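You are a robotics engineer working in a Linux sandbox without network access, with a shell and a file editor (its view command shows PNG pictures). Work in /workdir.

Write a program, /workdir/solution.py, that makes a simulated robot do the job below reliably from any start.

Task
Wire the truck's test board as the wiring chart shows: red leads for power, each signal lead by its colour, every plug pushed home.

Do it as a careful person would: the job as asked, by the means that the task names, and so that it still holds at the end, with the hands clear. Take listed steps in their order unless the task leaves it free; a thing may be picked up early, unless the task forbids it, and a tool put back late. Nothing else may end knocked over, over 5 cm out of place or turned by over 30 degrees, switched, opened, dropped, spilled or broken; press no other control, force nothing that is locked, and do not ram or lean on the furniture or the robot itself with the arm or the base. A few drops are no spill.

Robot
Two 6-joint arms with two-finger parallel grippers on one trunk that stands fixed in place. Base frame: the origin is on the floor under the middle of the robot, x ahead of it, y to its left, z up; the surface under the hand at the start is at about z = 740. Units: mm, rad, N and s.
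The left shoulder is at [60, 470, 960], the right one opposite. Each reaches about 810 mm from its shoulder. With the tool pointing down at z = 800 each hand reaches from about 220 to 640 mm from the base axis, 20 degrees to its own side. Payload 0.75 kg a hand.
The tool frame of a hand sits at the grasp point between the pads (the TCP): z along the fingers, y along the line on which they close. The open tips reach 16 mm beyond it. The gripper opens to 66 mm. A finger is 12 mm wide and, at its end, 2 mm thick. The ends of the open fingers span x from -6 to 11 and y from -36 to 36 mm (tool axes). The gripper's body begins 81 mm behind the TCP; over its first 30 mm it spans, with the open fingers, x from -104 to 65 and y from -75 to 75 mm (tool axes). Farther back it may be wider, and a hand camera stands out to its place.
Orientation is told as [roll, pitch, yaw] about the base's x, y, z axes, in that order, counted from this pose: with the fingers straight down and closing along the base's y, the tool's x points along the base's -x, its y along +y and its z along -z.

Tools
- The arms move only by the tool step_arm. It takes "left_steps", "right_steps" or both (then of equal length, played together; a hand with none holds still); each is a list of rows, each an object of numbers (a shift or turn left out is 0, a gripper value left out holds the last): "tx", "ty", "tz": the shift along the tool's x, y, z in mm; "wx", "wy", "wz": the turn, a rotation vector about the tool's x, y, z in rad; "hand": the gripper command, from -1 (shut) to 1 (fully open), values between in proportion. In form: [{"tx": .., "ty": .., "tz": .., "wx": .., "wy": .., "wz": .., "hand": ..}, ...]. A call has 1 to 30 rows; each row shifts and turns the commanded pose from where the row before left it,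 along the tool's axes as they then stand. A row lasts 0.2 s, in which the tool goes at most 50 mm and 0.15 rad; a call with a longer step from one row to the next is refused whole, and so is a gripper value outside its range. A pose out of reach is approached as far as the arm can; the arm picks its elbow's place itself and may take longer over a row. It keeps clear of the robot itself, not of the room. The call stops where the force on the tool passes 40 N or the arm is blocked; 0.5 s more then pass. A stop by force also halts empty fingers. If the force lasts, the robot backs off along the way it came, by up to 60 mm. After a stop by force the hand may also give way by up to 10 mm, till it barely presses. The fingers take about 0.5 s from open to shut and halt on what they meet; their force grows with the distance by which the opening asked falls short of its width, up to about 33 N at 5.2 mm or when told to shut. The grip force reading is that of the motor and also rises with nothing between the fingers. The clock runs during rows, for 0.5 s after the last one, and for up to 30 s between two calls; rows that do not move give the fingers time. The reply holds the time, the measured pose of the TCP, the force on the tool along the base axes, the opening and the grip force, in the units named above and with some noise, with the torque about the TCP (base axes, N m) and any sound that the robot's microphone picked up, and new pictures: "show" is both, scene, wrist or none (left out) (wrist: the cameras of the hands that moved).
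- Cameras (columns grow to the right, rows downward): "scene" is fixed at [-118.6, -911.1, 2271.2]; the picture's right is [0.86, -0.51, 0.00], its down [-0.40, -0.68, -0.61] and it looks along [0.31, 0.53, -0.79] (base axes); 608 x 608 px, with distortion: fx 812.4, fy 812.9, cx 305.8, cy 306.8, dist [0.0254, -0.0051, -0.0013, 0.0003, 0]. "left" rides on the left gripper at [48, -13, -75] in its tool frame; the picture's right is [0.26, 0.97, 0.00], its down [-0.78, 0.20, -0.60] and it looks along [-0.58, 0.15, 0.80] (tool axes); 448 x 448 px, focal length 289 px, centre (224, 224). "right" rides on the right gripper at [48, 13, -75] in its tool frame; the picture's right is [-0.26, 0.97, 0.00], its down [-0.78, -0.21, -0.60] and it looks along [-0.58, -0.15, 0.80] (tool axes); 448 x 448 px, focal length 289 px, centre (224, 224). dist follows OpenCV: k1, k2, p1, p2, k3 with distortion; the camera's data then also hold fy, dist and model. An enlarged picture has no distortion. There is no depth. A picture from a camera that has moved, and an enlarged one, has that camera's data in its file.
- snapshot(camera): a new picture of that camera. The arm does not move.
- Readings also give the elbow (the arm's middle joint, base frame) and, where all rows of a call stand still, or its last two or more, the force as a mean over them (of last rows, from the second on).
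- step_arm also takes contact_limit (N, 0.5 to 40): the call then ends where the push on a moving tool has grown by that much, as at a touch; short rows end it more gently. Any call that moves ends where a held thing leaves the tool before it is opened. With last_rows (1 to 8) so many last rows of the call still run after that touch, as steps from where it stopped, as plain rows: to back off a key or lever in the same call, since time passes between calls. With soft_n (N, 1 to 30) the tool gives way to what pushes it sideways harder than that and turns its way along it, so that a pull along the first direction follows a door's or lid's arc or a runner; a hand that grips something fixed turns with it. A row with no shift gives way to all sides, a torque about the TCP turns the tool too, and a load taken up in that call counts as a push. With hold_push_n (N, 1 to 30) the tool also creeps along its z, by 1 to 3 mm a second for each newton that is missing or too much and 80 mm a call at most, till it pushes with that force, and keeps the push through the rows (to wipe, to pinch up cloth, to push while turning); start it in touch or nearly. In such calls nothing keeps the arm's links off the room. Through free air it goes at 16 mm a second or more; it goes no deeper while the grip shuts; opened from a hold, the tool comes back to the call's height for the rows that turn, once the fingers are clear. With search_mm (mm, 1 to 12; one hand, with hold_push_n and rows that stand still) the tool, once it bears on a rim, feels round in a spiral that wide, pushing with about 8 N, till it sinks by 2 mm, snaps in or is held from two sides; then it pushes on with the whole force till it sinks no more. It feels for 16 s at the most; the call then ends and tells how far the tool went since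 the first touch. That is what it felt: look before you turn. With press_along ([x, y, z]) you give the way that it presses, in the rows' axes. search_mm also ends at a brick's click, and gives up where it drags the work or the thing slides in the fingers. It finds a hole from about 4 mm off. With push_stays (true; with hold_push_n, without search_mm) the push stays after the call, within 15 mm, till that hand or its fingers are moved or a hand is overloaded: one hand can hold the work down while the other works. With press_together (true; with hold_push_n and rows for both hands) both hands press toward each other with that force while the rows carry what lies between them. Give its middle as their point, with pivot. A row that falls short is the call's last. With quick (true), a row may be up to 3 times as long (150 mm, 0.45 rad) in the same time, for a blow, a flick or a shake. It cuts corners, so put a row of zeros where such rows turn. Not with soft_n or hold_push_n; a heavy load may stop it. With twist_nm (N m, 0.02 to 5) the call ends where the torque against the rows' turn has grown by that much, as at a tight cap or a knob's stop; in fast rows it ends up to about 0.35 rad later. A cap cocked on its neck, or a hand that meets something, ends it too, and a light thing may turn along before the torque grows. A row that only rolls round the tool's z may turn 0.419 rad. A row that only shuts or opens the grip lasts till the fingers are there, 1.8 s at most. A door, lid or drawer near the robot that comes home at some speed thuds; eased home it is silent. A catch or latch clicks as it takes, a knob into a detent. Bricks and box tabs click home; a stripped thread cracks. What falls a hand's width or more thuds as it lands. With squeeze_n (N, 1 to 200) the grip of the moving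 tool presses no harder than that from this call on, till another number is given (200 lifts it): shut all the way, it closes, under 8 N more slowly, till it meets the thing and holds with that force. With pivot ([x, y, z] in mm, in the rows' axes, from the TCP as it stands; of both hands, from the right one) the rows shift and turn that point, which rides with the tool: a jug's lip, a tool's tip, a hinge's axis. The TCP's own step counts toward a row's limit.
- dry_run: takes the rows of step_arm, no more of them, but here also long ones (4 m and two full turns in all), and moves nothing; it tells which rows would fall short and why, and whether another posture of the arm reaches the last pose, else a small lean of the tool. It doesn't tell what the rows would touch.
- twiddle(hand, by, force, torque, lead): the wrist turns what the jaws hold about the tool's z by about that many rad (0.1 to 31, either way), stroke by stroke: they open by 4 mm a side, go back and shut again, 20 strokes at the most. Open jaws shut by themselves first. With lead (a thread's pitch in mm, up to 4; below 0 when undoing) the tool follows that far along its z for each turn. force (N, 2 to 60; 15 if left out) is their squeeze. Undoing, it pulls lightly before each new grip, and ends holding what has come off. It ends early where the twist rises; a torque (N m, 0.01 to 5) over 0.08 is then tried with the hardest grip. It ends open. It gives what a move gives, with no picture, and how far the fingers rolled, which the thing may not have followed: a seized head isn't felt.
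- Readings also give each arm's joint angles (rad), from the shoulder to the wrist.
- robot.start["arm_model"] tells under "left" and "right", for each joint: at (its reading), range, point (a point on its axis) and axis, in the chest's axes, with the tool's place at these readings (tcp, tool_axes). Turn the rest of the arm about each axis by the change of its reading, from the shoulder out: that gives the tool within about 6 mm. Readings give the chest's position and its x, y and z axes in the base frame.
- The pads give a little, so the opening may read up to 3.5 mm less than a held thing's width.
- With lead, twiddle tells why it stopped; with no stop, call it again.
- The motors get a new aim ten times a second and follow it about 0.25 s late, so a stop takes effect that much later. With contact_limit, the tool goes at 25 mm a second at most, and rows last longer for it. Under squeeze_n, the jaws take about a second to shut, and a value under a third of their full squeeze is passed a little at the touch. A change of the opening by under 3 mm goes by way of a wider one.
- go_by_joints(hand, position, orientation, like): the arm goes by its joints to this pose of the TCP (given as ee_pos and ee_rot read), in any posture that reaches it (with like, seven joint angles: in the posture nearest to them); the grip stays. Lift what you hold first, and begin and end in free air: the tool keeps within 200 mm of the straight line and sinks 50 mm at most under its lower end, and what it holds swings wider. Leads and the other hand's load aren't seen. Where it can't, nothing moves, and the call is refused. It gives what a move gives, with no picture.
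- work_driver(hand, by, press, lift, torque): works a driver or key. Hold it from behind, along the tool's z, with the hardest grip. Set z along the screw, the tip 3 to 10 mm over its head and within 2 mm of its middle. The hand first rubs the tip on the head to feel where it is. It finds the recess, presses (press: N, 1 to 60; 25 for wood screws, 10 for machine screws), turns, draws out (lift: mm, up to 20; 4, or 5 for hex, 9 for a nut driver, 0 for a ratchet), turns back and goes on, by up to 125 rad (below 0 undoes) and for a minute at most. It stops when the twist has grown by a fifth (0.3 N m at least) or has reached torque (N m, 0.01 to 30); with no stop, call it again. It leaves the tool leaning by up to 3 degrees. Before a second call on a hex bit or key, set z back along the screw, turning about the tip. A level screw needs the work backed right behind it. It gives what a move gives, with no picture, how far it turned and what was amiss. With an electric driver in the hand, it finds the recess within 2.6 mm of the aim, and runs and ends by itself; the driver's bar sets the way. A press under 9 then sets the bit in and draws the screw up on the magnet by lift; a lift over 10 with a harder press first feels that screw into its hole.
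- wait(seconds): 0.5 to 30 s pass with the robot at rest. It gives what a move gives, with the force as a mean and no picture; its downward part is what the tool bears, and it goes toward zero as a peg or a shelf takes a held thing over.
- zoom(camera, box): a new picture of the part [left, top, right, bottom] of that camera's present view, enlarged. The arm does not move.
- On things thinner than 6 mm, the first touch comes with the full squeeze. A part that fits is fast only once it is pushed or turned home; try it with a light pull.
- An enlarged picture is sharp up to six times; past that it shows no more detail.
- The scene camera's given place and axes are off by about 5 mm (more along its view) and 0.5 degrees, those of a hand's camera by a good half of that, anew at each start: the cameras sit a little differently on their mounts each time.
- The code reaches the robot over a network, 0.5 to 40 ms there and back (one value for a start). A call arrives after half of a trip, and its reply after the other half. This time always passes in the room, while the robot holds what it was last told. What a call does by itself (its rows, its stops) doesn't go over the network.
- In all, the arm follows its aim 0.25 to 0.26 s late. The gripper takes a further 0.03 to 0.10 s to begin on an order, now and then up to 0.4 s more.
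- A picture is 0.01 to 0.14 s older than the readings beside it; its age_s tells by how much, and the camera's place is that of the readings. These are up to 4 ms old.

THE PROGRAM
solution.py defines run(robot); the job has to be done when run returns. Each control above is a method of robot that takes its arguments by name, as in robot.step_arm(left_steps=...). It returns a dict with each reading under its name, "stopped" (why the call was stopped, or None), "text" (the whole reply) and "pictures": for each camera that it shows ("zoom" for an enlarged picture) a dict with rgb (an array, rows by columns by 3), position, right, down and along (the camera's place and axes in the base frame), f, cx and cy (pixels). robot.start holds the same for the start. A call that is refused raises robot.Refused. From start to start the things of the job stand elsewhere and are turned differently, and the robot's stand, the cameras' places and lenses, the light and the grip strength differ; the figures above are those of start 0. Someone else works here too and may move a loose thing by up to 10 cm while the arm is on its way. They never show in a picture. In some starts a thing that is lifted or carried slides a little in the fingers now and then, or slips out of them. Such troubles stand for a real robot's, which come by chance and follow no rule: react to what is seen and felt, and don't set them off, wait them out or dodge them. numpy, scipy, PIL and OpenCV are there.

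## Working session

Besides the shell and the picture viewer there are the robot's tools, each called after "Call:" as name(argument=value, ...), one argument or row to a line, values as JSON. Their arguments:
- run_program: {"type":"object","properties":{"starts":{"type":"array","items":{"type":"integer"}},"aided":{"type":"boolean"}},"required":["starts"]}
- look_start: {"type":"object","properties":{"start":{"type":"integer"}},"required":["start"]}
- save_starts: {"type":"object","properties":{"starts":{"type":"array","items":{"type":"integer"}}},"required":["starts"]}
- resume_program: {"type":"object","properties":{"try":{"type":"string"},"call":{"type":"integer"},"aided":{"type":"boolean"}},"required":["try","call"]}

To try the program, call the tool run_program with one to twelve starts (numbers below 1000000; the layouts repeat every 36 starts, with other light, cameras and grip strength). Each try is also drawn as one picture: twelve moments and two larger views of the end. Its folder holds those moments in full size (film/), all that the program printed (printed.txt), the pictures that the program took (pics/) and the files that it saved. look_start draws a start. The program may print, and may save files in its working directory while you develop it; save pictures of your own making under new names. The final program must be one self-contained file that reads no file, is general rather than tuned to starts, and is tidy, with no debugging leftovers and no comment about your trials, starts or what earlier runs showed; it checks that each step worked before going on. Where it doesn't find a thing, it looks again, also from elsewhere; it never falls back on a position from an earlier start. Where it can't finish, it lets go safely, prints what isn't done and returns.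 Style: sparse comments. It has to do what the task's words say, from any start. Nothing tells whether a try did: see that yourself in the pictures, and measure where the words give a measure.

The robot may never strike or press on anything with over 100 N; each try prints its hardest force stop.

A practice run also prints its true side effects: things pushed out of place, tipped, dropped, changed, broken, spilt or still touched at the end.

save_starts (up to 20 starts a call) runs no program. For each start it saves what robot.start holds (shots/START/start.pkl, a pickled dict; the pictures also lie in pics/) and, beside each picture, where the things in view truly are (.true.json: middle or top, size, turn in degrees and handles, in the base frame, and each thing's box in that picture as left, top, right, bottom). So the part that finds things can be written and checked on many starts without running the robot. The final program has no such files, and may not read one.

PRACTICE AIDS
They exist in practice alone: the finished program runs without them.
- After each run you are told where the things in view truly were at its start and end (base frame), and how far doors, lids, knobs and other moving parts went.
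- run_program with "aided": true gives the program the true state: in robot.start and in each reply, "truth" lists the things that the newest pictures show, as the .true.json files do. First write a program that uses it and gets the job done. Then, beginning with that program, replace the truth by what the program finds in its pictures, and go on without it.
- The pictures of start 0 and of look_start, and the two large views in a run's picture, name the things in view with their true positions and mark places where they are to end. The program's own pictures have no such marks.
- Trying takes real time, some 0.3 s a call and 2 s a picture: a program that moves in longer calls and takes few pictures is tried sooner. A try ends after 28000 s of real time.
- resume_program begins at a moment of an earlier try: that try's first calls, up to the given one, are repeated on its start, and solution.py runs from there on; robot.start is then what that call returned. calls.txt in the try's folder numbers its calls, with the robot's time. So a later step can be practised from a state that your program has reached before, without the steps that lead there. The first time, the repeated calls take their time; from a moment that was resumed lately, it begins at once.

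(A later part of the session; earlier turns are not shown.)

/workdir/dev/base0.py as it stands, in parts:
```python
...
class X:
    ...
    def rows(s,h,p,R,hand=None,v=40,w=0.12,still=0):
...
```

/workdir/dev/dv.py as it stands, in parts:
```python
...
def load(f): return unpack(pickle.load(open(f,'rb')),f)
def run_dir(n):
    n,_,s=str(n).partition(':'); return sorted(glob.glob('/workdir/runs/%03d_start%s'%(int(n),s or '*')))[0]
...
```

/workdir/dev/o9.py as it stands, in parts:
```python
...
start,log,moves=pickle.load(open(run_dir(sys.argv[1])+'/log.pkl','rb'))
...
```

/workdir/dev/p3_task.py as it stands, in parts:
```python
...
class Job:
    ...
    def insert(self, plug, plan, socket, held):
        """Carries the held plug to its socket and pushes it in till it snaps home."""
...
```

View /workdir/out/m.png

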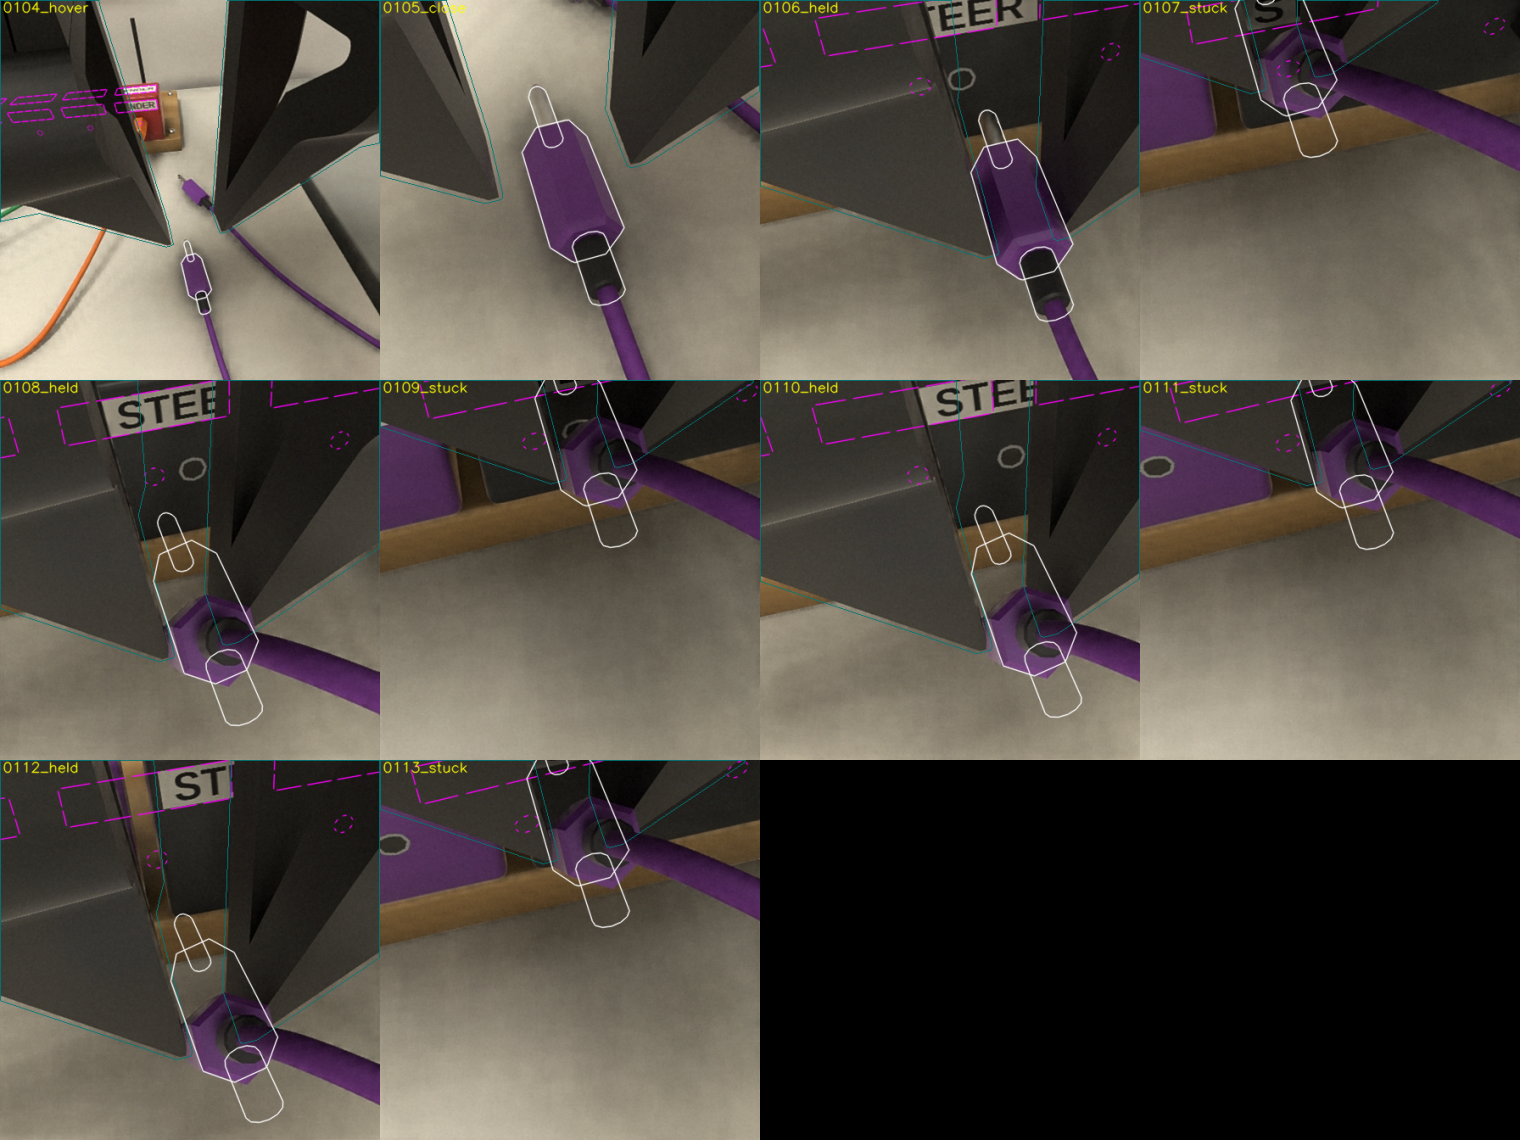

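```bash
cd /workdir; cat > dev/q1.py <<'E'
import sys,glob,re,collections
n=int(sys.argv[1]); rows=[]
for d in sorted(glob.glob('/workdir/runs/%03d_start*'%n)):
    L=[l.rstrip() for l in open(d+'/notes.txt') if re.match(r' *\d+ v\d',l)]
    for i,l in enumerate(L):
        if ' PLAN ' in l: plan=l; att=0
        if ' front ' in l:
            att+=1; s=[re.sub(' +',' ',x.split('sight')[1]) for x in L[i-3:i-1] if 'sight' in x]
            j=i+1
            while j<len(L) and not re.search(' (front|PLAN|HOME|survey) ',L[j]): j+=1
            ok=any('snap' in x for x in L[i:j]); last=[x for x in L[i:j] if ' push ' in x]
            m=re.search(r'PLAN (\w+) (\d+).*(left|right) lean (\d+)',plan)
            rows.append((d.split('start')[-1],l.split()[0],m[1][:3],m[2],int(m[4]),att,ok,last[-1].split('push')[1].split()[0] if last else '-',re.sub(' +',' ',l.split('front')[1].split('crowd')[0]),'|'.join(s)))
print(len(rows),'attempts; first ok',sum(r[5]==1 and r[6] for r in rows),'of',sum(r[5]==1 for r in rows))
c=collections.Counter((r[4],r[6]) for r in rows if r[5]==1); print({l:(c[l,True],c[l,False]) for l in range(5,55,5)})
print(collections.Counter((r[2]=='yel',r[7]) for r in rows if r[6]))
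for r in rows:
    if not r[6] and r[5]==1 or 'all' in sys.argv: print(*r)
E
python3 dev/q1.py 18
```

```text
424 attempts; first ok 222 of 286
{5: (10, 4), 10: (15, 3), 15: (55, 3), 20: (47, 2), 25: (36, 15), 30: (41, 19), 35: (7, 6), 40: (4, 8), 45: (6, 3), 50: (1, 1)}
Counter({(True, '12'): 89, (False, '12'): 86, (False, '9'): 27, (True, '9'): 24, (True, '15'): 9, (False, '15'): 8, (False, '18'): 3})
1 992 yel 8 40 1 False 9  (False, True) [-14.6 2.8 2.9]   failed 288.0 8/25,2/8| 680.0 0.0 4.2 14/16,2/4 chi 2.0
1 1130 yel 9 35 1 False 9  (True, True) [-14.4 -1.1 2.5]   288.0 0.0 2.2 11/16,3/4 chi 0.2| 680.0 0.0 0.4 15/15,2/2 chi 0.7
1 1487 yel 9 30 1 False -  (False, True) [-12.9 0.7 6.5]   failed 288.0 2/13,0/6| 680.0 0.0 2.7 12/12,0/0 chi 1.4
1 1585 yel 9 35 1 False 9  (False, True) [-13. 1. 2.1]   failed 288.0 8/18,2/8| 680.0 0.0 2.5 13/13,0/0 chi 1.6
10 772 yel 9 45 1 False 9  (False, False) [-5.8 -0.7 1. ]   failed 288.0 12/36,3/18| failed 680.0 9/13,1/4
10 1323 yel 9 45 1 False 9  (True, True) [-11.7 -1. -6.3]   288.0 0.0 4.0 20/27,5/10 chi 0.9| 680.0 0.0 0.4 14/14,4/4 chi 0.6
11 184 yel 2 10 1 False 9  (False, False) [-15.8 -1.2 -0.5]   failed 288.0| failed 680.0
11 287 yel 9 30 1 False 9  (True, True) [-14.8 -0.6 -0.4]   288.0 0.0 3.2 11/11,3/3 chi 1.1| 680.0 0.0 0.3 12/13,3/4 chi 0.9
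13 39 yel 3 25 1 False 9  (True, True) [-14.9 -3.1 0.6]   288.0 0.0 2.8 14/16,2/2 chi 2.3| 680.0 0.0 0.3 16/16,2/2 chi 1.7
13 139 yel 6 50 1 False 9  (True, True) [-16.1 -1.8 0.3]   288.0 0.0 2.5 34/45,11/16 chi 1.5| 680.0 0.025 8.7 13/14,1/2 chi 1.1
13 263 yel 8 35 1 False 9  (True, True) [-13.4 -6.3 -2.4]   288.0 0.0 3.0 10/10,4/4 chi 2.4| 680.0 0.0 0.3 13/13,2/2 chi 1.2
13 639 yel 1 35 1 False 9  (True, True) [-17.3 -3.3 -0.2]   288.0 0.0 3.9 17/20,5/5 chi 0.6| 680.0 0.0 0.4 15/15,1/1 chi 0.8
13 1087 bla 13 5 1 False 21  (True, True) [-14.7 2.4 -6.4]   288.0 0.0 2.9 15/15,4/4 chi 0.9| 680.0 0.0 0.3 8/9,3/4 chi 0.4
18 128 yel 2 10 1 False 9  (True, True) [-15. -1.4 -0.3]   288.0 0.0 1.9 10/10,4/4 chi 0.8| 680.0 0.0 0.4 10/10,4/4 chi 0.7
18 170 yel 4 15 1 False 9  (True, True) [-14. 2.1 1.4]   288.0 0.0 2.8 15/15,2/2 chi 2.0| 680.0 0.0 0.3 15/15,4/4 chi 0.5
18 210 yel 1 5 1 False 9  (True, True) [-12.8 -0.6 -1. ]   288.0 0.0 2.2 18/18,2/2 chi 0.7| 680.0 0.0 0.3 17/18,3/4 chi 0.3
18 252 yel 5 25 1 False 9  (True, True) [-11.9 3.9 -2.7]   288.0 0.0 3.8 16/16,2/2 chi 0.8| 680.0 0.0 0.3 12/12,2/2 chi 0.5
18 398 yel 6 30 1 False 9  (True, True) [-14.5 -2. -0.9]   288.0 0.0 2.5 13/13,0/0 chi 0.8| 680.0 0.0 0.3 15/15,0/0 chi 0.6
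18 451 yel 8 25 1 False 9  (True, True) [-13.4 -3.1 -0.1]   288.0 0.0 3.2 15/15,1/1 chi 0.2| 680.0 0.0 0.3 12/12,0/0 chi 0.8
18 521 yel 8 25 1 False 9  (True, True) [-14.7 -0.9 -0.4]   288.0 0.0 3.1 13/13,2/2 chi 0.9| 680.0 0.0 0.3 13/13,1/1 chi 0.4
18 615 yel 8 30 1 False 9  (True, True) [-15.3 -1.1 -0.5]   288.0 0.0 2.5 18/18,4/4 chi 0.5| 680.0 0.0 0.3 15/15,2/2 chi 1.0
18 685 yel 8 25 1 False 9  (True, True) [-13.9 -1.4 -0.4]   288.0 0.0 2.7 15/15,2/2 chi 0.5| 680.0 0.0 0.3 14/14,1/1 chi 0.9
18 754 yel 8 25 1 False 9  (True, True) [-14.8 -0.4 1.1]   288.0 0.0 2.8 13/13,2/2 chi 0.6| 680.0 0.0 0.3 13/13,1/1 chi 0.6
18 823 yel 8 25 1 False 9  (True, True) [-15. -2.8 -1.6]   288.0 0.0 2.8 17/17,2/2 chi 0.8| 680.0 0.0 0.3 15/15,1/1 chi 0.9
18 893 yel 8 25 1 False 9  (True, True) [-13.1 -1.4 -0.5]   288.0 0.0 2.8 16/16,2/2 chi 0.8| 680.0 0.0 0.3 12/12,0/0 chi 0.8
18 962 yel 8 25 1 False 9  (True, True) [-13.8 -0.7 0.3]   288.0 0.0 2.9 13/13,2/2 chi 0.6| 680.0 0.0 0.3 11/11,1/1 chi 0.9
18 1032 yel 8 25 1 False 9  (True, True) [-9.1 0.4 0.6]   288.0 0.0 2.6 13/13,2/2 chi 0.7| 680.0 0.0 0.3 16/19,3/3 chi 0.6
18 1101 yel 8 25 1 False 9  (True, True) [-15.1 1.2 0.3]   288.0 0.0 2.7 16/16,4/4 chi 0.6| 680.0 0.0 0.3 13/13,3/3 chi 0.7
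18 1171 yel 8 30 1 False 9  (True, True) [-12.8 -1. -1.6]   288.0 0.0 2.8 13/13,2/2 chi 0.8| 680.0 0.0 0.3 14/14,2/2 chi 1.1
18 1239 yel 8 30 1 False 9  (True, True) [-4.6 1.9 2.3]   288.0 0.0 2.7 14/14,2/2 chi 1.1| 680.0 0.0 0.4 14/14,2/2 chi 0.9
18 1308 yel 8 30 1 False 9  (True, True) [-8.7 0. -0.1]   288.0 0.0 2.6 14/14,2/2 chi 0.8| 680.0 0.0 0.3 12/12,1/1 chi 0.9
18 1397 yel 8 30 1 False 9  (True, True) [-16.1 -0.4 1.5]   288.0 0.0 2.5 12/12,2/2 chi 0.7| 680.0 0.0 0.3 15/15,2/2 chi 1.2
18 1490 yel 8 25 1 False 9  (True, True) [-15.5 1.1 0.6]   288.0 0.0 2.6 16/16,4/4 chi 0.7| 680.0 0.0 0.4 14/14,3/3 chi 1.2
18 1562 yel 7 40 1 False 9  (True, False) [-7.2 -1.5 0.5]   288.0 0.0 2.5 12/16,3/4 chi 0.8| failed 680.0 9/15,2/2
18 1668 yel 7 40 1 False 9  (True, True) [-15.3 8.7 -11.2]   288.0 0.0 2.6 11/11,7/7 chi 0.4| 680.0 0.0 0.3 12/14,8/8 chi 1.0
18 1881 yel 8 30 1 False 9  (True, True) [-24.2 -4.6 -5. ]   288.0 0.0 2.9 14/14,2/2 chi 1.1| 680.0 0.0 0.3 18/18,2/2 chi 1.0
18 1954 yel 8 25 1 False -  (True, True) [-19.7 3.3 -6.5]   288.0 0.0 2.9 18/18,6/6 chi 1.3| 680.0 0.0 0.3 15/15,4/4 chi 0.8
18 2006 yel 8 30 1 False 9  (True, True) [-22.6 2.1 -8.2]   288.0 0.0 2.7 12/12,6/6 chi 1.0| 680.0 0.0 0.3 19/19,6/6 chi 1.1
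18 2097 yel 8 30 1 False 9  (True, True) [-21.5 3.5 -7. ]   288.0 0.0 2.3 12/12,6/6 chi 0.6| 680.0 0.0 0.3 19/19,6/6 chi 0.5
18 2146 yel 7 45 1 False 9  (True, True) [-16.4 0.1 -4.2]   288.0 0.0 6.0 19/29,6/11 chi 0.8| 680.0 0.0 0.3 15/17,6/6 chi 0.7
18 2248 yel 7 25 1 False 9  (True, True) [-12.2 -4.3 0.2]   288.0 0.0 2.5 15/15,1/1 chi 0.8| 680.0 0.0 0.3 12/12,0/0 chi 0.7
18 2318 yel 7 30 1 False 9  (True, True) [-12.8 3.1 -4.8]   288.0 0.0 2.6 14/15,4/4 chi 0.8| 680.0 0.0 0.3 14/14,3/3 chi 0.5
2 678 pur 12 10 1 False 21  (True, False) [-11. -11. -1.]   288.0 0.025 8.4 8/8,2/2 chi 1.8| failed 680.0
2 859 yel 6 30 1 False 9  (True, True) [-15.1 -1.3 -1.5]   288.0 0.0 4.4 15/15,3/3 chi 0.3| 680.0 0.0 0.3 14/14,2/2 chi 0.5
3 1049 yel 9 40 1 False 9  (False, False) [ -4. -10.9 -3.5]   failed 288.0 2/12,0/6| failed 680.0 7/12,4/4
4 208 yel 7 35 1 False 9  (False, False) [-18.3 -2.2 1.3]   failed 288.0 14/26,5/10| failed 680.0 7/17,2/2
4 364 yel 4 35 1 False 9  (False, True) [-13.8 2.7 6.1]   failed 288.0 8/27,2/11| 680.0 0.0 5.6 15/15,2/2 chi 0.6
4 570 blu 14 25 1 False 9  (True, False) [-13.7 -10.4 -2. ]   288.0 0.06 18.7 4/4,2/2 chi 1.0| failed 680.0
4 699 bla 13 30 1 False 21  (True, True) [-15.6 0.3 -0. ]   288.0 0.0 2.1 9/11,2/3 chi 0.3| 680.0 0.0 0.4 10/10,2/2 chi 0.5
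5 1020 blu 17 30 1 False 21  (False, False) [-15.6 1. -3.1]   failed 288.0| failed 680.0
6 122 yel 4 20 1 False 9  (True, True) [-15.7 0.6 1.5]   288.0 0.0 1.9 11/11,2/2 chi 0.3| 680.0 0.0 0.3 13/14,4/4 chi 0.5
6 254 yel 1 15 1 False 9  (True, True) [-15.9 -4.8 -1.7]   288.0 0.0 2.4 11/11,2/2 chi 1.2| 680.0 0.0 0.3 12/13,2/2 chi 0.6
6 558 pur 12 5 1 False 21  (True, False) [-10. -2.8 -2.5]   288.0 0.0 3.2 11/11,2/2 chi 0.9| failed 680.0
6 617 pur 12 5 1 False 21  (True, False) [-2.5 -5.5 -1.2]   288.0 0.0 3.3 8/8,2/2 chi 1.3| failed 680.0
7 782 yel 9 40 1 False 9  (False, True) [-14.5 -0. -1.2]   failed 288.0 8/17,4/8| 680.0 0.0 3.8 14/14,1/1 chi 0.6
7 857 yel 9 40 1 False 9  (True, True) [-15. 0.6 -3.1]   288.0 0.0 4.0 15/22,5/8 chi 1.3| 680.0 0.0 0.4 11/11,2/2 chi 1.2
7 957 yel 9 40 1 False 21  (False, False) [-14.8 0.7 -1.7]   failed 288.0 11/26,4/13| failed 680.0 13/16,1/4
9 68 yel 6 30 1 False 9  (True, True) [-17.2 -3.5 -0. ]   288.0 0.0 2.4 20/20,4/4 chi 0.5| 680.0 0.0 0.3 14/14,0/0 chi 0.5
9 110 yel 8 30 1 False 9  (True, True) [-15.9 -3.2 -1.9]   288.0 0.0 2.8 12/13,2/2 chi 0.5| 680.0 0.0 0.3 17/17,2/2 chi 0.9
9 182 yel 8 30 1 False 9  (True, True) [-14.9 -1.2 -1.4]   288.0 0.0 2.8 10/12,2/2 chi 0.5| 680.0 0.0 0.3 17/17,2/2 chi 0.9
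9 278 yel 8 40 1 False 9  (True, True) [-13.5 26.2 1.7]   288.0 0.025 8.9 9/11,6/8 chi 3.2| 680.0 0.06 20.4 12/17,3/4 chi 1.2
9 354 yel 8 30 1 False 9  (True, True) [-10.9 -3.9 0. ]   288.0 0.0 2.8 11/11,1/1 chi 0.3| 680.0 0.0 0.3 16/16,2/2 chi 0.9
9 991 yel 0 20 1 False 9  (True, True) [-18.1 -3.1 -2.9]   288.0 0.0 2.4 18/18,2/2 chi 0.6| 680.0 0.0 0.3 12/12,0/0 chi 0.6
9 1095 yel 1 15 1 False 9  (True, True) [-17.1 -4. -1. ]   288.0 0.0 2.3 16/16,2/2 chi 0.7| 680.0 0.0 0.3 18/18,4/4 chi 0.4
```

```bash
cd /workdir; python3 dev/n.py 18:18 110 460 full | grep -v "sight\|survey\|pairs" | cut -c1-130 | head -120
```

```text
== 018_start18
110 v16 HOME 3
113 v17 PLAN yellow 2 [-124 231.5] -20 deg cost 1.4 left lean 10 [-0 -0 -0]
119 v18 hover [-125.7 231.3 -28.7] [-0.2 0.4 -20.2]
121 v19 close 0.96 [-125.9 231.4 -28.2] [0.3 -0.5 -20.2]
122 v19 down [-0.2 -1 1 ] [-4 3.1 5.6]
128 v20 held 0.93 [0.6 0.1 12.2] [2 0.1 -2.2] [-1.5 -1.6 -1.2] 15.1
128 v20 front (True, True) [-15 -1.4 -0.3] crowd 0.0
131 v20 pre [-3.5 -0.3 -0.9]
132 v20 try [0.9 -1.1 -0 ] [-3 1.4 0.4]
133 v20 push 3 [1.3 -1.2 -0.4] [-9 1.6 1.6]
134 v20 push 6 [1.4 -1.3 -0.3] [-12.1 1.7 0.2]
135 v20 push 9 [1.7 -1.1 -0.4] [-16.8 4 1.5]
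138 v22 held 0.93 [0.9 0 11.9] [0.3 -0.1 -0.3] [0.4 0.3 1.2] 14.9
138 v22 front (True, True) [-11.8 -1.1 -0.7] crowd 0.0
141 v22 pre [-3.7 -0.5 0 ]
143 v22 try [0.9 -0.5 -0.7] [-3.7 2.4 0.7]
144 v22 push 3 [1.4 -0.4 -0.7] [-8.9 2.8 1.1]
144 v22 push 6 [2.3 0.2 -0.9] [-15.1 4.1 3.5]
145 v22 push 9 [4.9 0.8 -1 ] [-15.2 3.2 -1.6]
146 v22 push 12 [9 0.8 -0.9] [-17.9 2.3 -3.7] snap
147 v22 firm [9.2 0.9 -1 ] [-22.8 3.8 -2.2] [0.9 0.1 -0.5]
150 v23 HOME 2
154 v24 PLAN yellow 4 [-130 191.4] -70 deg cost 1.2 left lean 15 [-0 -0 -0]
160 v25 hover [-130.4 188.8 -29.1] [1 0.4 -71.1]
162 v26 close 0.96 [-131 189.1 -28.9] [0.3 -0.1 -71.2]
163 v26 down [1.1 0.3 0.6] [-2.2 3.8 4.8]
170 v27 held 0.93 [1.4 0 12 ] [1 0 -2.3] [0.5 -0.5 0.4] 14.9
170 v27 front (True, True) [-14 2.1 1.4] crowd 0.0
173 v27 pre [-3.1 0.4 -0.8]
175 v27 try [-0.4 -1.3 -0.9] [-4.9 3.2 1.3]
176 v27 push 3 [-0.3 -1.3 -0.9] [-8.5 2.3 0.6]
177 v27 push 6 [-0 -1.4 -0.9] [-13.4 2.6 -0.1]
178 v27 push 9 [0.2 -1.7 -0.7] [-17.3 3.2 0.9]
181 v29 held 0.93 [1.5 -0 11.7] [0.1 -0.1 -0.3] [0.1 0.3 -0.1] 14.9
181 v29 front (True, True) [-12.4 0.2 -3.4] crowd 0.0
184 v29 pre [-2 -0.3 1.9]
185 v29 try [-0.4 -1 0.4] [-5.4 3.6 2.3]
186 v29 push 3 [-0 -0.9 0.5] [-9.1 5 2 ]
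187 v29 push 6 [1 -0.1 0.5] [-12.7 4.4 0 ]
188 v29 push 9 [3.7 0.5 0.5] [-15 5.1 -0.9]
189 v29 push 12 [7.4 0.6 0.7] [-18.5 3.3 -2.5] snap
190 v29 firm [7.8 0.5 0.7] [-23.3 6.8 -0.5] [1.1 -0.3 -0.8]
193 v30 HOME 4
197 v31 PLAN yellow 1 [-88 422] -10 deg cost 2.4 left lean 5 [-0 -0 -0]
202 v32 hover [-89.8 421.7 -28.5] [0.5 -0.2 -10.9]
204 v33 close 0.96 [-90 421.8 -27.5] [1.1 -0.1 -10.8]
205 v33 down [-1 0.3 0.7] [-2.3 0.8 8.6]
210 v34 held 0.93 [-3.6 0 12.3] [0.9 0 -1.2] [-0.6 0.4 -0.1] 14.9
210 v34 front (True, True) [-12.8 -0.6 -1 ] crowd 0.0
213 v34 pre [-3.3 -0.2 0.6]
215 v34 try [-0.4 -0.9 -1.2] [-5.5 0.8 0.4]
216 v34 push 3 [-0.1 -1 -1.2] [-9.5 1.2 1.2]
217 v34 push 6 [0.1 -1.1 -1 ] [-13.8 2.8 2.5]
218 v34 push 9 [0.2 -1.2 -1.1] [-20 1.9 1.8]
221 v36 held 0.93 [-3.5 0 12.2] [0 -0 -0] [-0.2 -0.3 0.1] 14.9
221 v36 front (True, True) [-11.3 -0.7 -1.3] crowd 0.0
223 v36 pre [-2.6 0.2 0.3]
225 v36 try [-0.1 -0.9 0.4] [-5.1 1.7 2.7]
226 v36 push 3 [0.4 -0.4 0.2] [-10.1 3.1 2.5]
227 v36 push 6 [2.7 0.9 0.4] [-11.5 3.2 0.2]
228 v36 push 9 [6.8 0.7 0.5] [-12.1 2.4 -2.1] snap
229 v36 firm [8.2 0.8 0.4] [-26.9 4.2 1.8] [0.6 0.2 -0.4]
232 v37 HOME 1
235 v38 PLAN yellow 5 [-96 450] 90 deg cost 0.7 left lean 25 [-0 -0 -0]
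241 v39 hover [-97.9 451.4 -28.6] [-6.7 7.8 82 ]
243 v40 close 0.94 [-97.9 449.2 -26.5] [-7.6 8.3 81.8]
245 v40 down [-0 -1.1 0.3] [0.5 0 0.7]
252 v41 held 0.90 [0.3 -0.1 13.2] [-0.3 -0.1 -2 ] [1 9 -1.4] 15.1
252 v41 front (True, True) [-11.9 3.9 -2.7] crowd 0.0
255 v41 pre [-2.2 -1.6 0.4]
257 v41 try [-1.2 -1.4 0.5] [-6.6 6.1 4.7]
258 v41 push 3 [-0.9 -1.2 0.5] [-10.8 5.7 4.4]
259 v41 push 6 [-0.3 -0.5 0.5] [-14 7.6 3.2]
260 v41 push 9 [1.8 0.3 0.6] [-13.4 3.3 -0.5]
262 v43 held 0.90 [0.4 -0.2 12.9] [0.1 -0.1 -0.3] [0.1 -0.3 0.8] 14.9
262 v43 front (True, True) [-12.4 0.6 -3.6] crowd 0.0
265 v43 pre [-2.1 -0.1 1.7]
267 v43 try [-1.2 -0.8 1.3] [-8.6 7 6.3]
268 v43 push 3 [-0.9 -0.6 1.3] [-12.3 7.5 5.5]
269 v43 push 6 [-0.3 -0.2 1.1] [-18.4 9.1 4.7]
270 v43 push 9 [0.1 0.2 1.2] [-20.6 10.7 3.6]
273 v45 held 0.89 [0.5 -0.2 12.9] [0 -0 0] [0.1 0.6 0.2] 14.9
273 v45 front (True, True) [-11.7 -0.3 -3.1] crowd 0.0
276 v45 pre [-1.7 -0.6 2.4]
278 v45 try [-1.3 -1.1 1.4] [-8.8 7.5 7.4]
279 v45 push 3 [-1.2 -0.9 1.5] [-12.6 8 6.9]
280 v45 push 6 [-0.5 -0.5 1.6] [-18 7.7 5.6]
281 v45 push 9 [0.2 0 1.7] [-14.5 6.8 2.1]
283 v47 held 0.90 [0.6 -0.2 12.9] [0.1 -0 -0 ] [-0.2 1.4 0.2] 14.9
283 v47 front (True, True) [-11.4 -1.6 -2.5] crowd 0.0
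286 v47 pre [-2.3 -0.3 1.9]
288 v47 try [-1.3 -1.1 1.3] [-11.1 8.4 6.2]
289 v47 push 3 [-1.1 -1.2 1.3] [-14 8.3 6.6]
290 v47 push 6 [-0.5 -0.8 1.2] [-17.9 9.3 5.6]
291 v47 push 9 [0.1 -0.4 1.2] [-22.2 10.5 6.7]
309 v49 PLAN yellow 5 [-94 448] 100 deg cost 3.9 left lean 20 [-0 -0 -0]
316 v50 hover [-96 449 -29] [-9.7 11.1 89 ]
318 v51 close 0.95 [-95.6 447.1 -26.3] [-10.9 11.3 88.9]
320 v51 down [-0.4 -0.3 0.3] [0.8 -0.1 -0.1]
327 v52 held 0.90 [1.2 -0.1 12.6] [0 -0.1 -1.7] [0.1 13.9 -1.4] 15.1
327 v52 front (True, True) [-13.2 0.6 -2.8] crowd 0.0
330 v52 pre [-3 -1.5 0.2]
332 v52 try [-1.5 -0.9 -0.2] [-4.8 3.9 2.1]
333 v52 push 3 [-1.1 -0.8 -0.3] [-10.6 5.5 3.4]
334 v52 push 6 [0.6 0 -0 ] [-10.9 3.7 -0.1]
335 v52 push 9 [3.4 -0 0 ] [-11.8 4.1 -1.6]
336 v52 push 12 [5.6 -0 0.2] [-19.6 7.5 1.1] snap
336 v52 firm [6 -0 0.1] [-27.5 8.5 4.8] [0.6 -0.3 -0.4]
339 v53 HOME 5
357 v56 PLAN blue None [-44 107.4] 20 deg cost 4.8 right lean 35 [-180 -103 -32]
362 v57 hover [-46.6 107.3 -27.1] [0.8 1.7 20.8]
364 v58 close 0.93 [-47.3 107.1 -26.2] [-0.2 1.6 20.4]
366 v58 down [1.7 0.2 0.6] [-1.5 -4.7 1.5]
380 v58 HEARD thud
380 v59 PLAN yellow 6 [-134 151.4] -10 deg cost 0.1 left lean 30 [-0 -0 -0]
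389 v60 hover [-134.9 150.6 -28.1] [0.1 0 -7.7]
391 v61 close 0.94 [-135 150.9 -27.7] [0.3 -0.3 -7.8]
393 v61 down [0.3 -1 1.6] [-2.6 4.2 5.2]
398 v62 held 0.92 [3.1 0 13.5] [0.3 0 -2.6] [1.3 -1.6 1.3] 15.1
```

```bash
cd /workdir; python3 dev/n.py 18:18 435 520 full | grep -v "sight\|survey\|pairs" | cut -c1-110; python3 dev/dv.py 18:18 68-79
```

```text
== 018_start18
435 v68 PLAN yellow 8 [-112 59.8] -60 deg cost 4.8 left lean 25 [-0 -0 -0]
440 v69 hover [-112.9 60.7 -28.2] [0.3 -0.2 -59.6]
442 v70 close 0.95 [-112.9 61.1 -27.8] [0.5 -0.6 -59.5]
444 v70 down [0.2 -0.1 1.1] [-3.4 5.4 5.2]
451 v71 held 0.93 [3.1 0 13.3] [1 0 -2.2] [-0.1 0.5 -0 ] 14.9
451 v71 front (True, True) [-13.4 -3.1 -0.1] crowd 0.0
454 v71 pre [-2.1 -0.4 -0.6]
456 v71 try [-0.3 -1.9 -1.1] [-4.2 4.9 1.2]
457 v71 push 3 [-0.1 -1.9 -1 ] [-7.3 6.5 0.3]
458 v71 push 6 [0.1 -1.9 -0.9] [-10.9 1.2 -0.3]
458 v71 push 9 [0.2 -1.8 -0.7] [-15.7 6.3 -1.1]
461 v73 held 0.92 [3.2 -0 13.1] [0.1 -0 -0.2] [0.2 0.2 0 ] 14.9
461 v73 front (True, True) [-13 1.5 -7.8] crowd 0.0
464 v73 pre [-1.4 -1.3 3.5]
466 v73 try [-0.8 -2.2 1.1] [-4.2 4.5 0.7]
467 v73 push 3 [-0.7 -2.3 1.1] [-7.1 4.1 -0.3]
468 v73 push 6 [-0.5 -2.3 1.1] [-12.3 4.1 -0.7]
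469 v73 push 9 [-0.5 -2.2 1.1] [-15.8 5.4 0.6]
472 v75 held 0.92 [3.2 -0 13 ] [0 -0 -0] [-0.1 0.1 0 ] 14.9
472 v75 front (True, True) [-12.6 1.7 -6.4] crowd 0.0
474 v75 pre [-1.8 -1.5 5.2]
476 v75 try [-0.8 -3.2 2.7] [-5.9 6 0.6]
477 v75 push 3 [-1.1 -4.2 2.5] [-6.2 3.7 -0.8]
478 v75 push 6 [-1 -4.3 2.6] [-10.5 3.9 -1.5]
479 v75 push 9 [-1 -4.1 2.6] [-15.8 4.9 -1.3]
482 v77 held 0.92 [3.2 -0 13 ] [0 0 -0] [-0.1 0 0 ] 14.9
482 v77 front (True, True) [-11.3 -0.9 -2.2] crowd 0.0
485 v77 pre [-1.3 -1.2 5.4]
487 v77 try [-0.7 -3.2 1.3] [-5.7 4.8 0.1]
488 v77 push 3 [-0.7 -3.2 1.2] [-9.2 5.7 0.8]
489 v77 push 6 [-0.5 -3.3 1.3] [-11.8 4.6 -0.8]
490 v77 push 9 [-0.5 -3.4 1.3] [-16 7.4 -0.3]
505 v79 PLAN yellow 8 [-110 56.8] -60 deg cost 6.8 left lean 25 [-0 -0 -0]
511 v80 hover [-109.4 57.9 -29.2] [0.7 -1.2 -63 ]
513 v81 close 0.96 [-110.1 58.6 -28.5] [0.6 -0.7 -63 ]
514 v81 down [-0.6 0.6 1.2] [-4.1 5.2 4.5]
```

View /workdir/out/m.png

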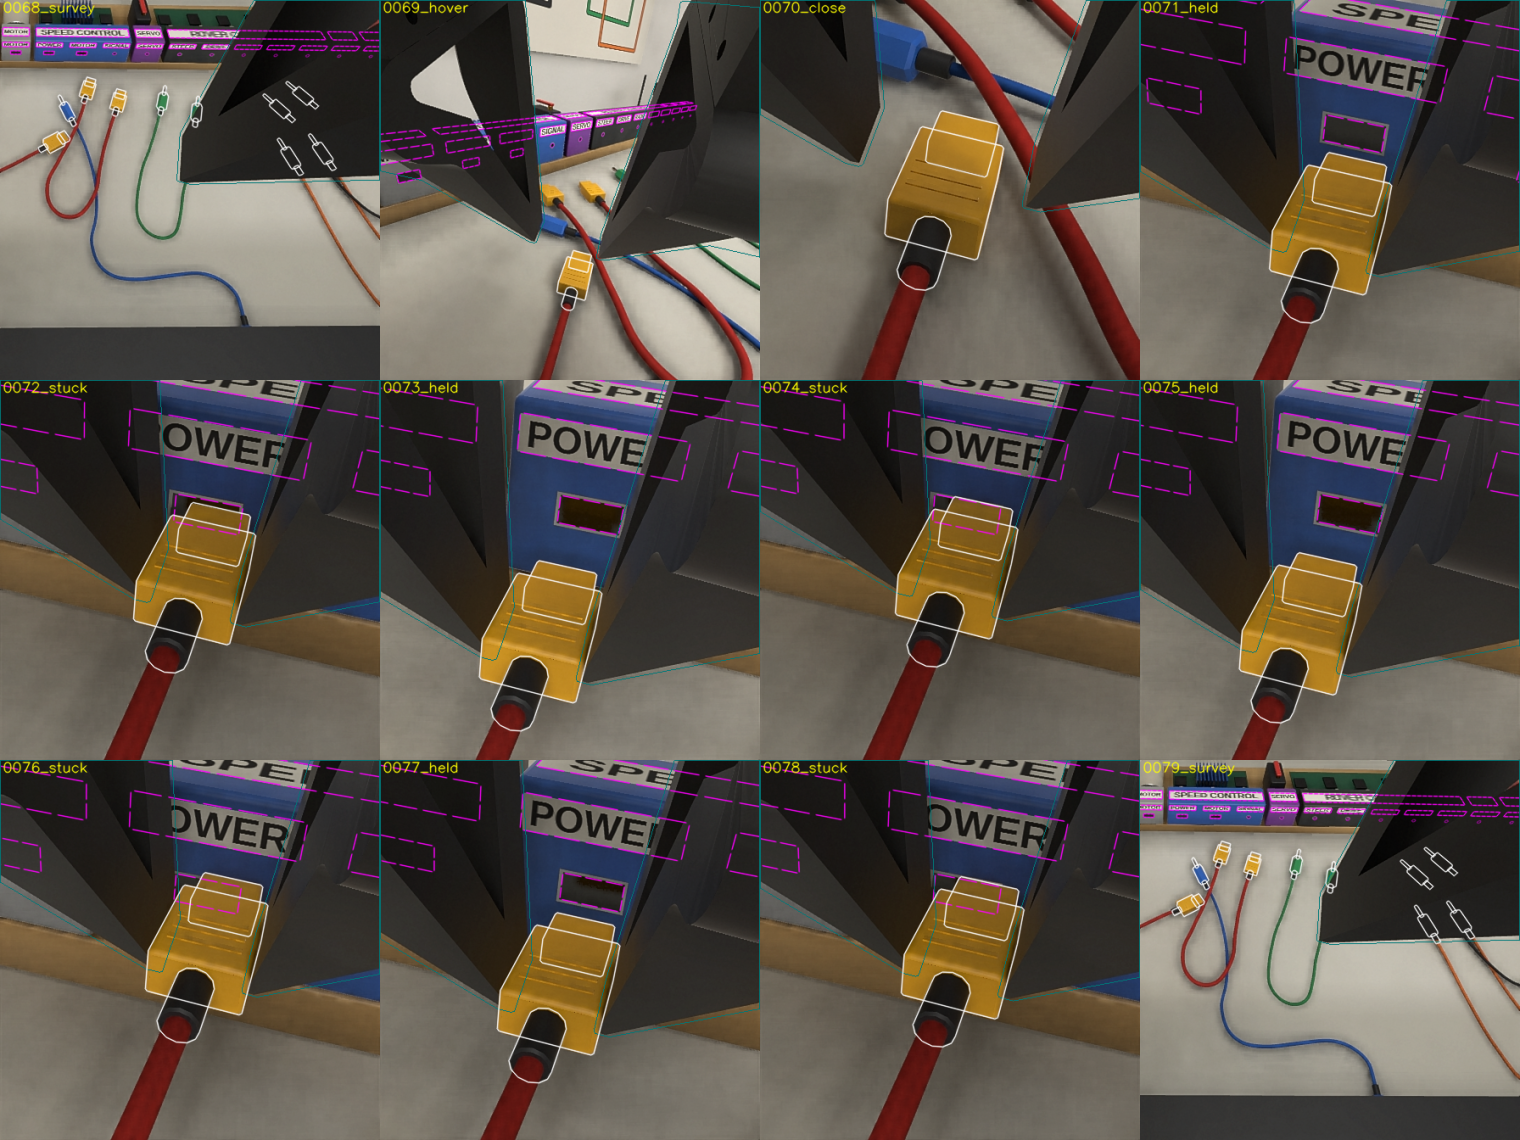

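```bash
cd /workdir; cat dev/o9.py; cat > dev/q2.py <<'E'
import sys; sys.path.insert(0,'/workdir/dev')
from dv import *
d=run_dir(sys.argv[1]); st,log,moves=pickle.load(open(d+'/log.pkl','rb'))
a,b=int(sys.argv[2]),int(sys.argv[3])
np.set_printoptions(precision=0,suppress=True,linewidth=220)
print(len(moves))
for k,(ex,before,tq,aim,q,way,state) in enumerate(moves):
    if a<=k<b: print(k,'E' if ex else ' ','trav',(tq-before)*1e3,'way',way.astype(int),'lag',(aim-q)*1e3,'err',(q-tq)*1e3,'sag',state[:,0]*1e3,'fr',state[:,1]*1e3)
E
python3 dev/q2.py 18:18 135 165
```

```text
import sys; sys.path.insert(0,'/workdir/dev')
from dv import *
start,log,moves=pickle.load(open(run_dir(sys.argv[1])+'/log.pkl','rb'))
t0,t1=float(sys.argv[2]),float(sys.argv[3])
base=set(start)|{'stopped','heard'}
keys=collections.Counter(k for _,_,r,_ in log for k in r); print({k:v for k,v in keys.items() if k not in base})
cmd={n:pose(Rotation.from_euler('xyz',start[n+'_ee_rot']).as_matrix()@DOWN,start[n+'_ee_pos']) for n in ('left','right')}
for name,kw,r,dt in log:
    for n in cmd:
        rows=kw.get(n+'_steps')
        if rows:
            for row in rows: cmd[n]=cmd[n]@pose(turn([row.get(k,0) for k in ('wx','wy','wz')]),[row.get(k,0) for k in ('tx','ty','tz')])
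            M=pose(Rotation.from_euler('xyz',r[n+'_ee_rot']).as_matrix()@DOWN,r[n+'_ee_pos'])
            if t0<r['clock']<t1: print(r['clock'],n,len(rows),gap(cmd[n],M)*[1,1,1,57,57,57],r[n+'_contact_force'],r['stopped'] or '',{k:v for k,v in r.items() if k not in base and not k.startswith(('left_','right_'))} or '')
            if r['stopped'] or any('reach' in k for k in r): cmd[n]=M
845
135 E trav [-19.  13. -26.   7.   2. -21.] way [-1  1 -1  1  1 -1] lag [ 0.  7. -4. -7.  2. 10.] err [ -2.  -2.   6.   3. -11.  -2.] sag [  0.  -6.  10.  -7. -12.  10.] fr [ 2. 11.  8.  3.  3.  2.]
136   trav [ -5.  14. -30.   2.  19. -11.] way [-1  1 -1  1  1 -1] lag [-4.  5. -2. -9. -0. 11.] err [ 3.  1.  1.  4. -3. -2.] sag [ 1. -5.  7. -9. -7. 11.] fr [ 2. 11.  8.  3.  4.  2.]
137 E trav [ 12. -43.  81.  -1. -34.  49.] way [-1  1 -1  1  1 -1] lag [-0. -5. -5. -4. -1.  6.] err [-0. 10.  4. -2. -2.  3.] sag [ 1. -5.  7. -9. -7. 11.] fr [ 2. 11.  8.  3.  4.  2.]
138 E trav [-12.  11. -46.   1.  19. -19.] way [-1  1 -1  1  1 -1] lag [-0.  8. -6. -3.  4.  4.] err [-0. -7.  3. -2. -6.  4.] sag [ 2. -9.  5. -8. -6.  9.] fr [ 2. 11.  8.  3.  4.  2.]
139   trav [ -6.  18. -26.   6.  14. -16.] way [-1  1 -1  1  1 -1] lag [-6.  7. -6. -5. -0.  6.] err [ 5. -3.  1.  2.  1. -0.] sag [ 2. -6.  3. -7. -3.  7.] fr [ 2. 11.  8.  3.  4.  2.]
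140 E trav [ 12. -38.  79.  -8. -35.  56.] way [-1  1 -1  1  1 -1] lag [ 0. -3. -8. -5.  1.  5.] err [-0.  8.  3.  1.  0.  0.] sag [ 2. -6.  3. -7. -3.  7.] fr [ 2. 11.  8.  3.  4.  2.]
141 E trav [-12.  10. -39.   3.  10. -19.] way [-1  1 -1  1  1 -1] lag [ -1.  11. -12.  -1.   7.   1.] err [  1. -11.   6.  -3.  -6.   5.] sag [  2. -10.   1.  -8.  -3.   7.] fr [ 2. 11.  8.  3.  4.  2.]
142   trav [ -7.  22. -29.   8.  14. -17.] way [-1  1 -1  1  1 -1] lag [ -6.   6.  -2. -10.  -4.   7.] err [ 5. -2. -7.  7.  8. -4.] sag [ 2. -7. -1. -6. -0.  5.] fr [ 2. 11.  8.  3.  4.  2.]
143 E trav [  9. -38.  83.  -4. -34.  56.] way [-1  1 -1  1  1 -1] lag [ 0. -0. -5. -9.  2. 10.] err [-1.  4. -4.  6.  2. -7.] sag [ 2. -7. -1. -6. -0.  5.] fr [ 2. 11.  8.  3.  4.  2.]
144 E trav [-13.  13. -32.   3.  10. -14.] way [-1  1 -1  1  1 -1] lag [ 0.  9. -5. -6.  1. 10.] err [-0. -8. -2. -0.  2. -3.] sag [ 2. -9.  1. -9. -1.  9.] fr [ 2. 11.  8.  3.  4.  2.]
145   trav [ -6.  19. -22.   5.   6. -10.] way [-1  1 -1  1  1 -1] lag [-6.  5. -2. -8. -1.  7.] err [ 6. -1. -4.  2.  3.  2.] sag [ 2. -6.  2. -9. -2. 11.] fr [ 2. 11.  8.  3.  4.  2.]
146 E trav [  9. -43.  89.  -4. -39.  46.] way [-1  1 -1  1  1 -1] lag [ 2. -3. -2. -6. -2. 10.] err [-1.  8. -4. -1.  3. -2.] sag [ 2. -6.  2. -9. -2. 11.] fr [ 2. 11.  8.  3.  4.  2.]
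147   trav [ 23. -33.  67. -14. -21.  41.] way [ 1 -1  1 -1 -1  1] lag [  8. -23.   9. -10.  -2.  14.] err [-6. 12. -3.  0. -1. -7.] sag [0. 0. 0. 0. 0. 0.] fr [ 2. 11.  6. 10.  3.  7.]
148 E trav [  -35.  -227.   478.   539.  -505. -1375.] way [ 1  1  1  1 -1 -1] lag [  7.  10.  11.  -6. -14.  12.] err [ -5.   1.  -5.  16.  11. -19.] sag [0. 0. 0. 0. 0. 0.] fr [ 2. 11.  6. 10.  3.  7.]
149   trav [  5.  25.   3. -12. -35.  15.] way [ 1  1  1 -1 -1  1] lag [ 7. 13.  9. -8. -9. 15.] err [ -0.  -2.   2. -10.  -4.   0.] sag [  4.  -1.   4. -11.  -8.  11.] fr [ 3. 11.  7.  7.  5.  4.]
150   trav [  -2. -121.   89.   -2.   32.    1.] way [-1 -1  1 -1  1  0] lag [  4. -15.   5. -21.   5.  29.] err [ -3.   4.   6.   3.  -8. -18.] sag [  4.  -1.   4. -11.  -8.  11.] fr [ 3. 11.  7.  7.  5.  4.]
151   trav [ 416. -236. -864. -174. 1483. 1230.] way [ 1  1 -1 -1  1  1] lag [  3.  23. -37.   4.  19.   6.] err [  4. -13.  34. -23. -22.   9.] sag [  4.  -1.   4. -11.  -8.  11.] fr [ 3. 11.  7.  7.  5.  4.]
152 E trav [ -416.   223.   827.   206. -1430. -1214.] way [-1  1  1  1 -1 -1] lag [  7.  12.  13. -15. -16.  15.] err [-7. -2. -3. 11.  2. -8.] sag [  4.  -1.   4. -11.  -8.  11.] fr [ 3. 11.  7.  7.  5.  4.]
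153 E trav [  -2.  102.  -64.   52.  -26. -112.] way [-1  1 -1  1 -1 -1] lag [  4.   9.  -1.  -5. -11.  11.] err [ 3.  2.  0. -9. -4.  4.] sag [  8.   1.   6. -21. -10.  18.] fr [ 2. 11.  7.  7.  5.  4.]
154   trav [ -0.  42. -30.   8. -11.   1.] way [ 0  1 -1  1 -1  1] lag [  7.  14.  -3.  -8. -17.  14.] err [ 0. -4.  2. -0.  4.  6.] sag [  7.  -1.   6. -15.  -8.  16.] fr [ 2. 11.  7.  7.  5.  4.]
155   trav [  0. -53.   2. -14.  51.  15.] way [ 0 -1  1 -1  1  1] lag [  7. -20.   9. -16.  -1.  19.] err [-0.  8.  4. -6. -1.  1.] sag [  7.  -1.   6. -15.  -8.  16.] fr [ 2. 11.  7.  7.  5.  4.]
156 E trav [  32.  247. -531. -555.  510. 1428.] way [-1  1 -1  1  1 -1] lag [ 2. 10. -8. -5.  5.  9.] err [ 3. -0.  7. -3. -7.  3.] sag [  7.  -1.   6. -15.  -8.  16.] fr [ 2. 11.  7.  7.  5.  4.]
157 E trav [-20.  19. -39.  12.   1. -10.] way [-1  1 -1  1  1 -1] lag [ 1.  8. -2. -6. -1.  8.] err [ 1.  2. -5.  0.  6.  1.] sag [  4.  -1.   0. -13.  -3.  13.] fr [ 2. 11.  8.  7.  7.  4.]
158   trav [ -8.   9. -18.   4.   3. -14.] way [-1  1 -1  1  1 -1] lag [ -0.   9.  -3. -13.  -4.  14.] err [ 2.  1. -1.  7.  5. -5.] sag [  4.  -2.   3. -13.  -5.  13.] fr [ 2. 11.  7.  7.  6.  4.]
159 E trav [ 16. -41.  79.   6. -34.  41.] way [-1  1 -1  1  1 -1] lag [ 2. -1. -2. -8.  1. 11.] err [-0. 10. -3.  2.  0. -2.] sag [  4.  -2.   3. -13.  -5.  13.] fr [ 2. 11.  7.  7.  6.  4.]
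160 E trav [-19.  14. -54.  32.  28. -50.] way [-1  1 -1  1  1 -1] lag [  2.   6.   3. -11.  -5.  14.] err [-0. -2. -6.  4.  6. -4.] sag [  4.  -6.   5. -14.  -5.  14.] fr [ 2. 11.  7.  7.  6.  4.]
161   trav [ -6.  14. -18.   1.   2.  -8.] way [-1  1 -1  1  1 -1] lag [ -2.   7.  -0. -10.  -7.   9.] err [ 4. -2.  0.  1.  5.  3.] sag [  4.  -5.   8. -16.  -8.  16.] fr [ 2. 11.  7.  7.  6.  4.]
162 E trav [ 16. -42.  82.   8. -37.  33.] way [-1  1 -1  1  1 -1] lag [ 2. -2. -8. -6.  4.  9.] err [-0.  8.  9. -3. -6.  3.] sag [  4.  -5.   8. -16.  -8.  16.] fr [ 2. 11.  7.  7.  6.  4.]
163 E trav [-10.  11. -45.  -2.  19. -17.] way [-1  1 -1  1  1 -1] lag [  0.  14. -15.  -1.   8.   3.] err [  2. -13.  10.  -6.  -6.   8.] sag [  4. -10.   3. -14.  -5.  15.] fr [ 2. 11.  7.  7.  6.  4.]
164   trav [ -8.  25. -34.  11.  15. -20.] way [-1  1 -1  1  1 -1] lag [ -2.  11.  -7. -13.  -3.  11.] err [ 3. -6. -2.  9.  7. -4.] sag [  3.  -6.  -1. -11.  -2.  11.] fr [ 2. 11.  7.  7.  6.  4.]
```

```bash
cd /workdir; grep -l search_mm dev/*.py dev/*.txt 2>/dev/null; for p in 10:772 11:184 18:1562 3:1049 4:208 4:570 4:699 5:1020 6:558 7:957 9:278 13:1087; do s=${p%:*}; t=${p#*:}; v=$(grep -E "^ *$t v[0-9]+  front" runs/018_start$s/notes.txt | awk '{print substr($2,2)}'); echo -n "18:$s $v "; done > /tmp/args; cat /tmp/args; python3 dev/dv.py $(cat /tmp/args)
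```

```text
dev/e2.py
dev/e4.py
18:10 124 18:11 30 18:18 248 18:3 169 18:4 33 18:4 92 18:4 113 18:5 158 18:6 88 18:7 150 18:9 43 18:13 167 
```

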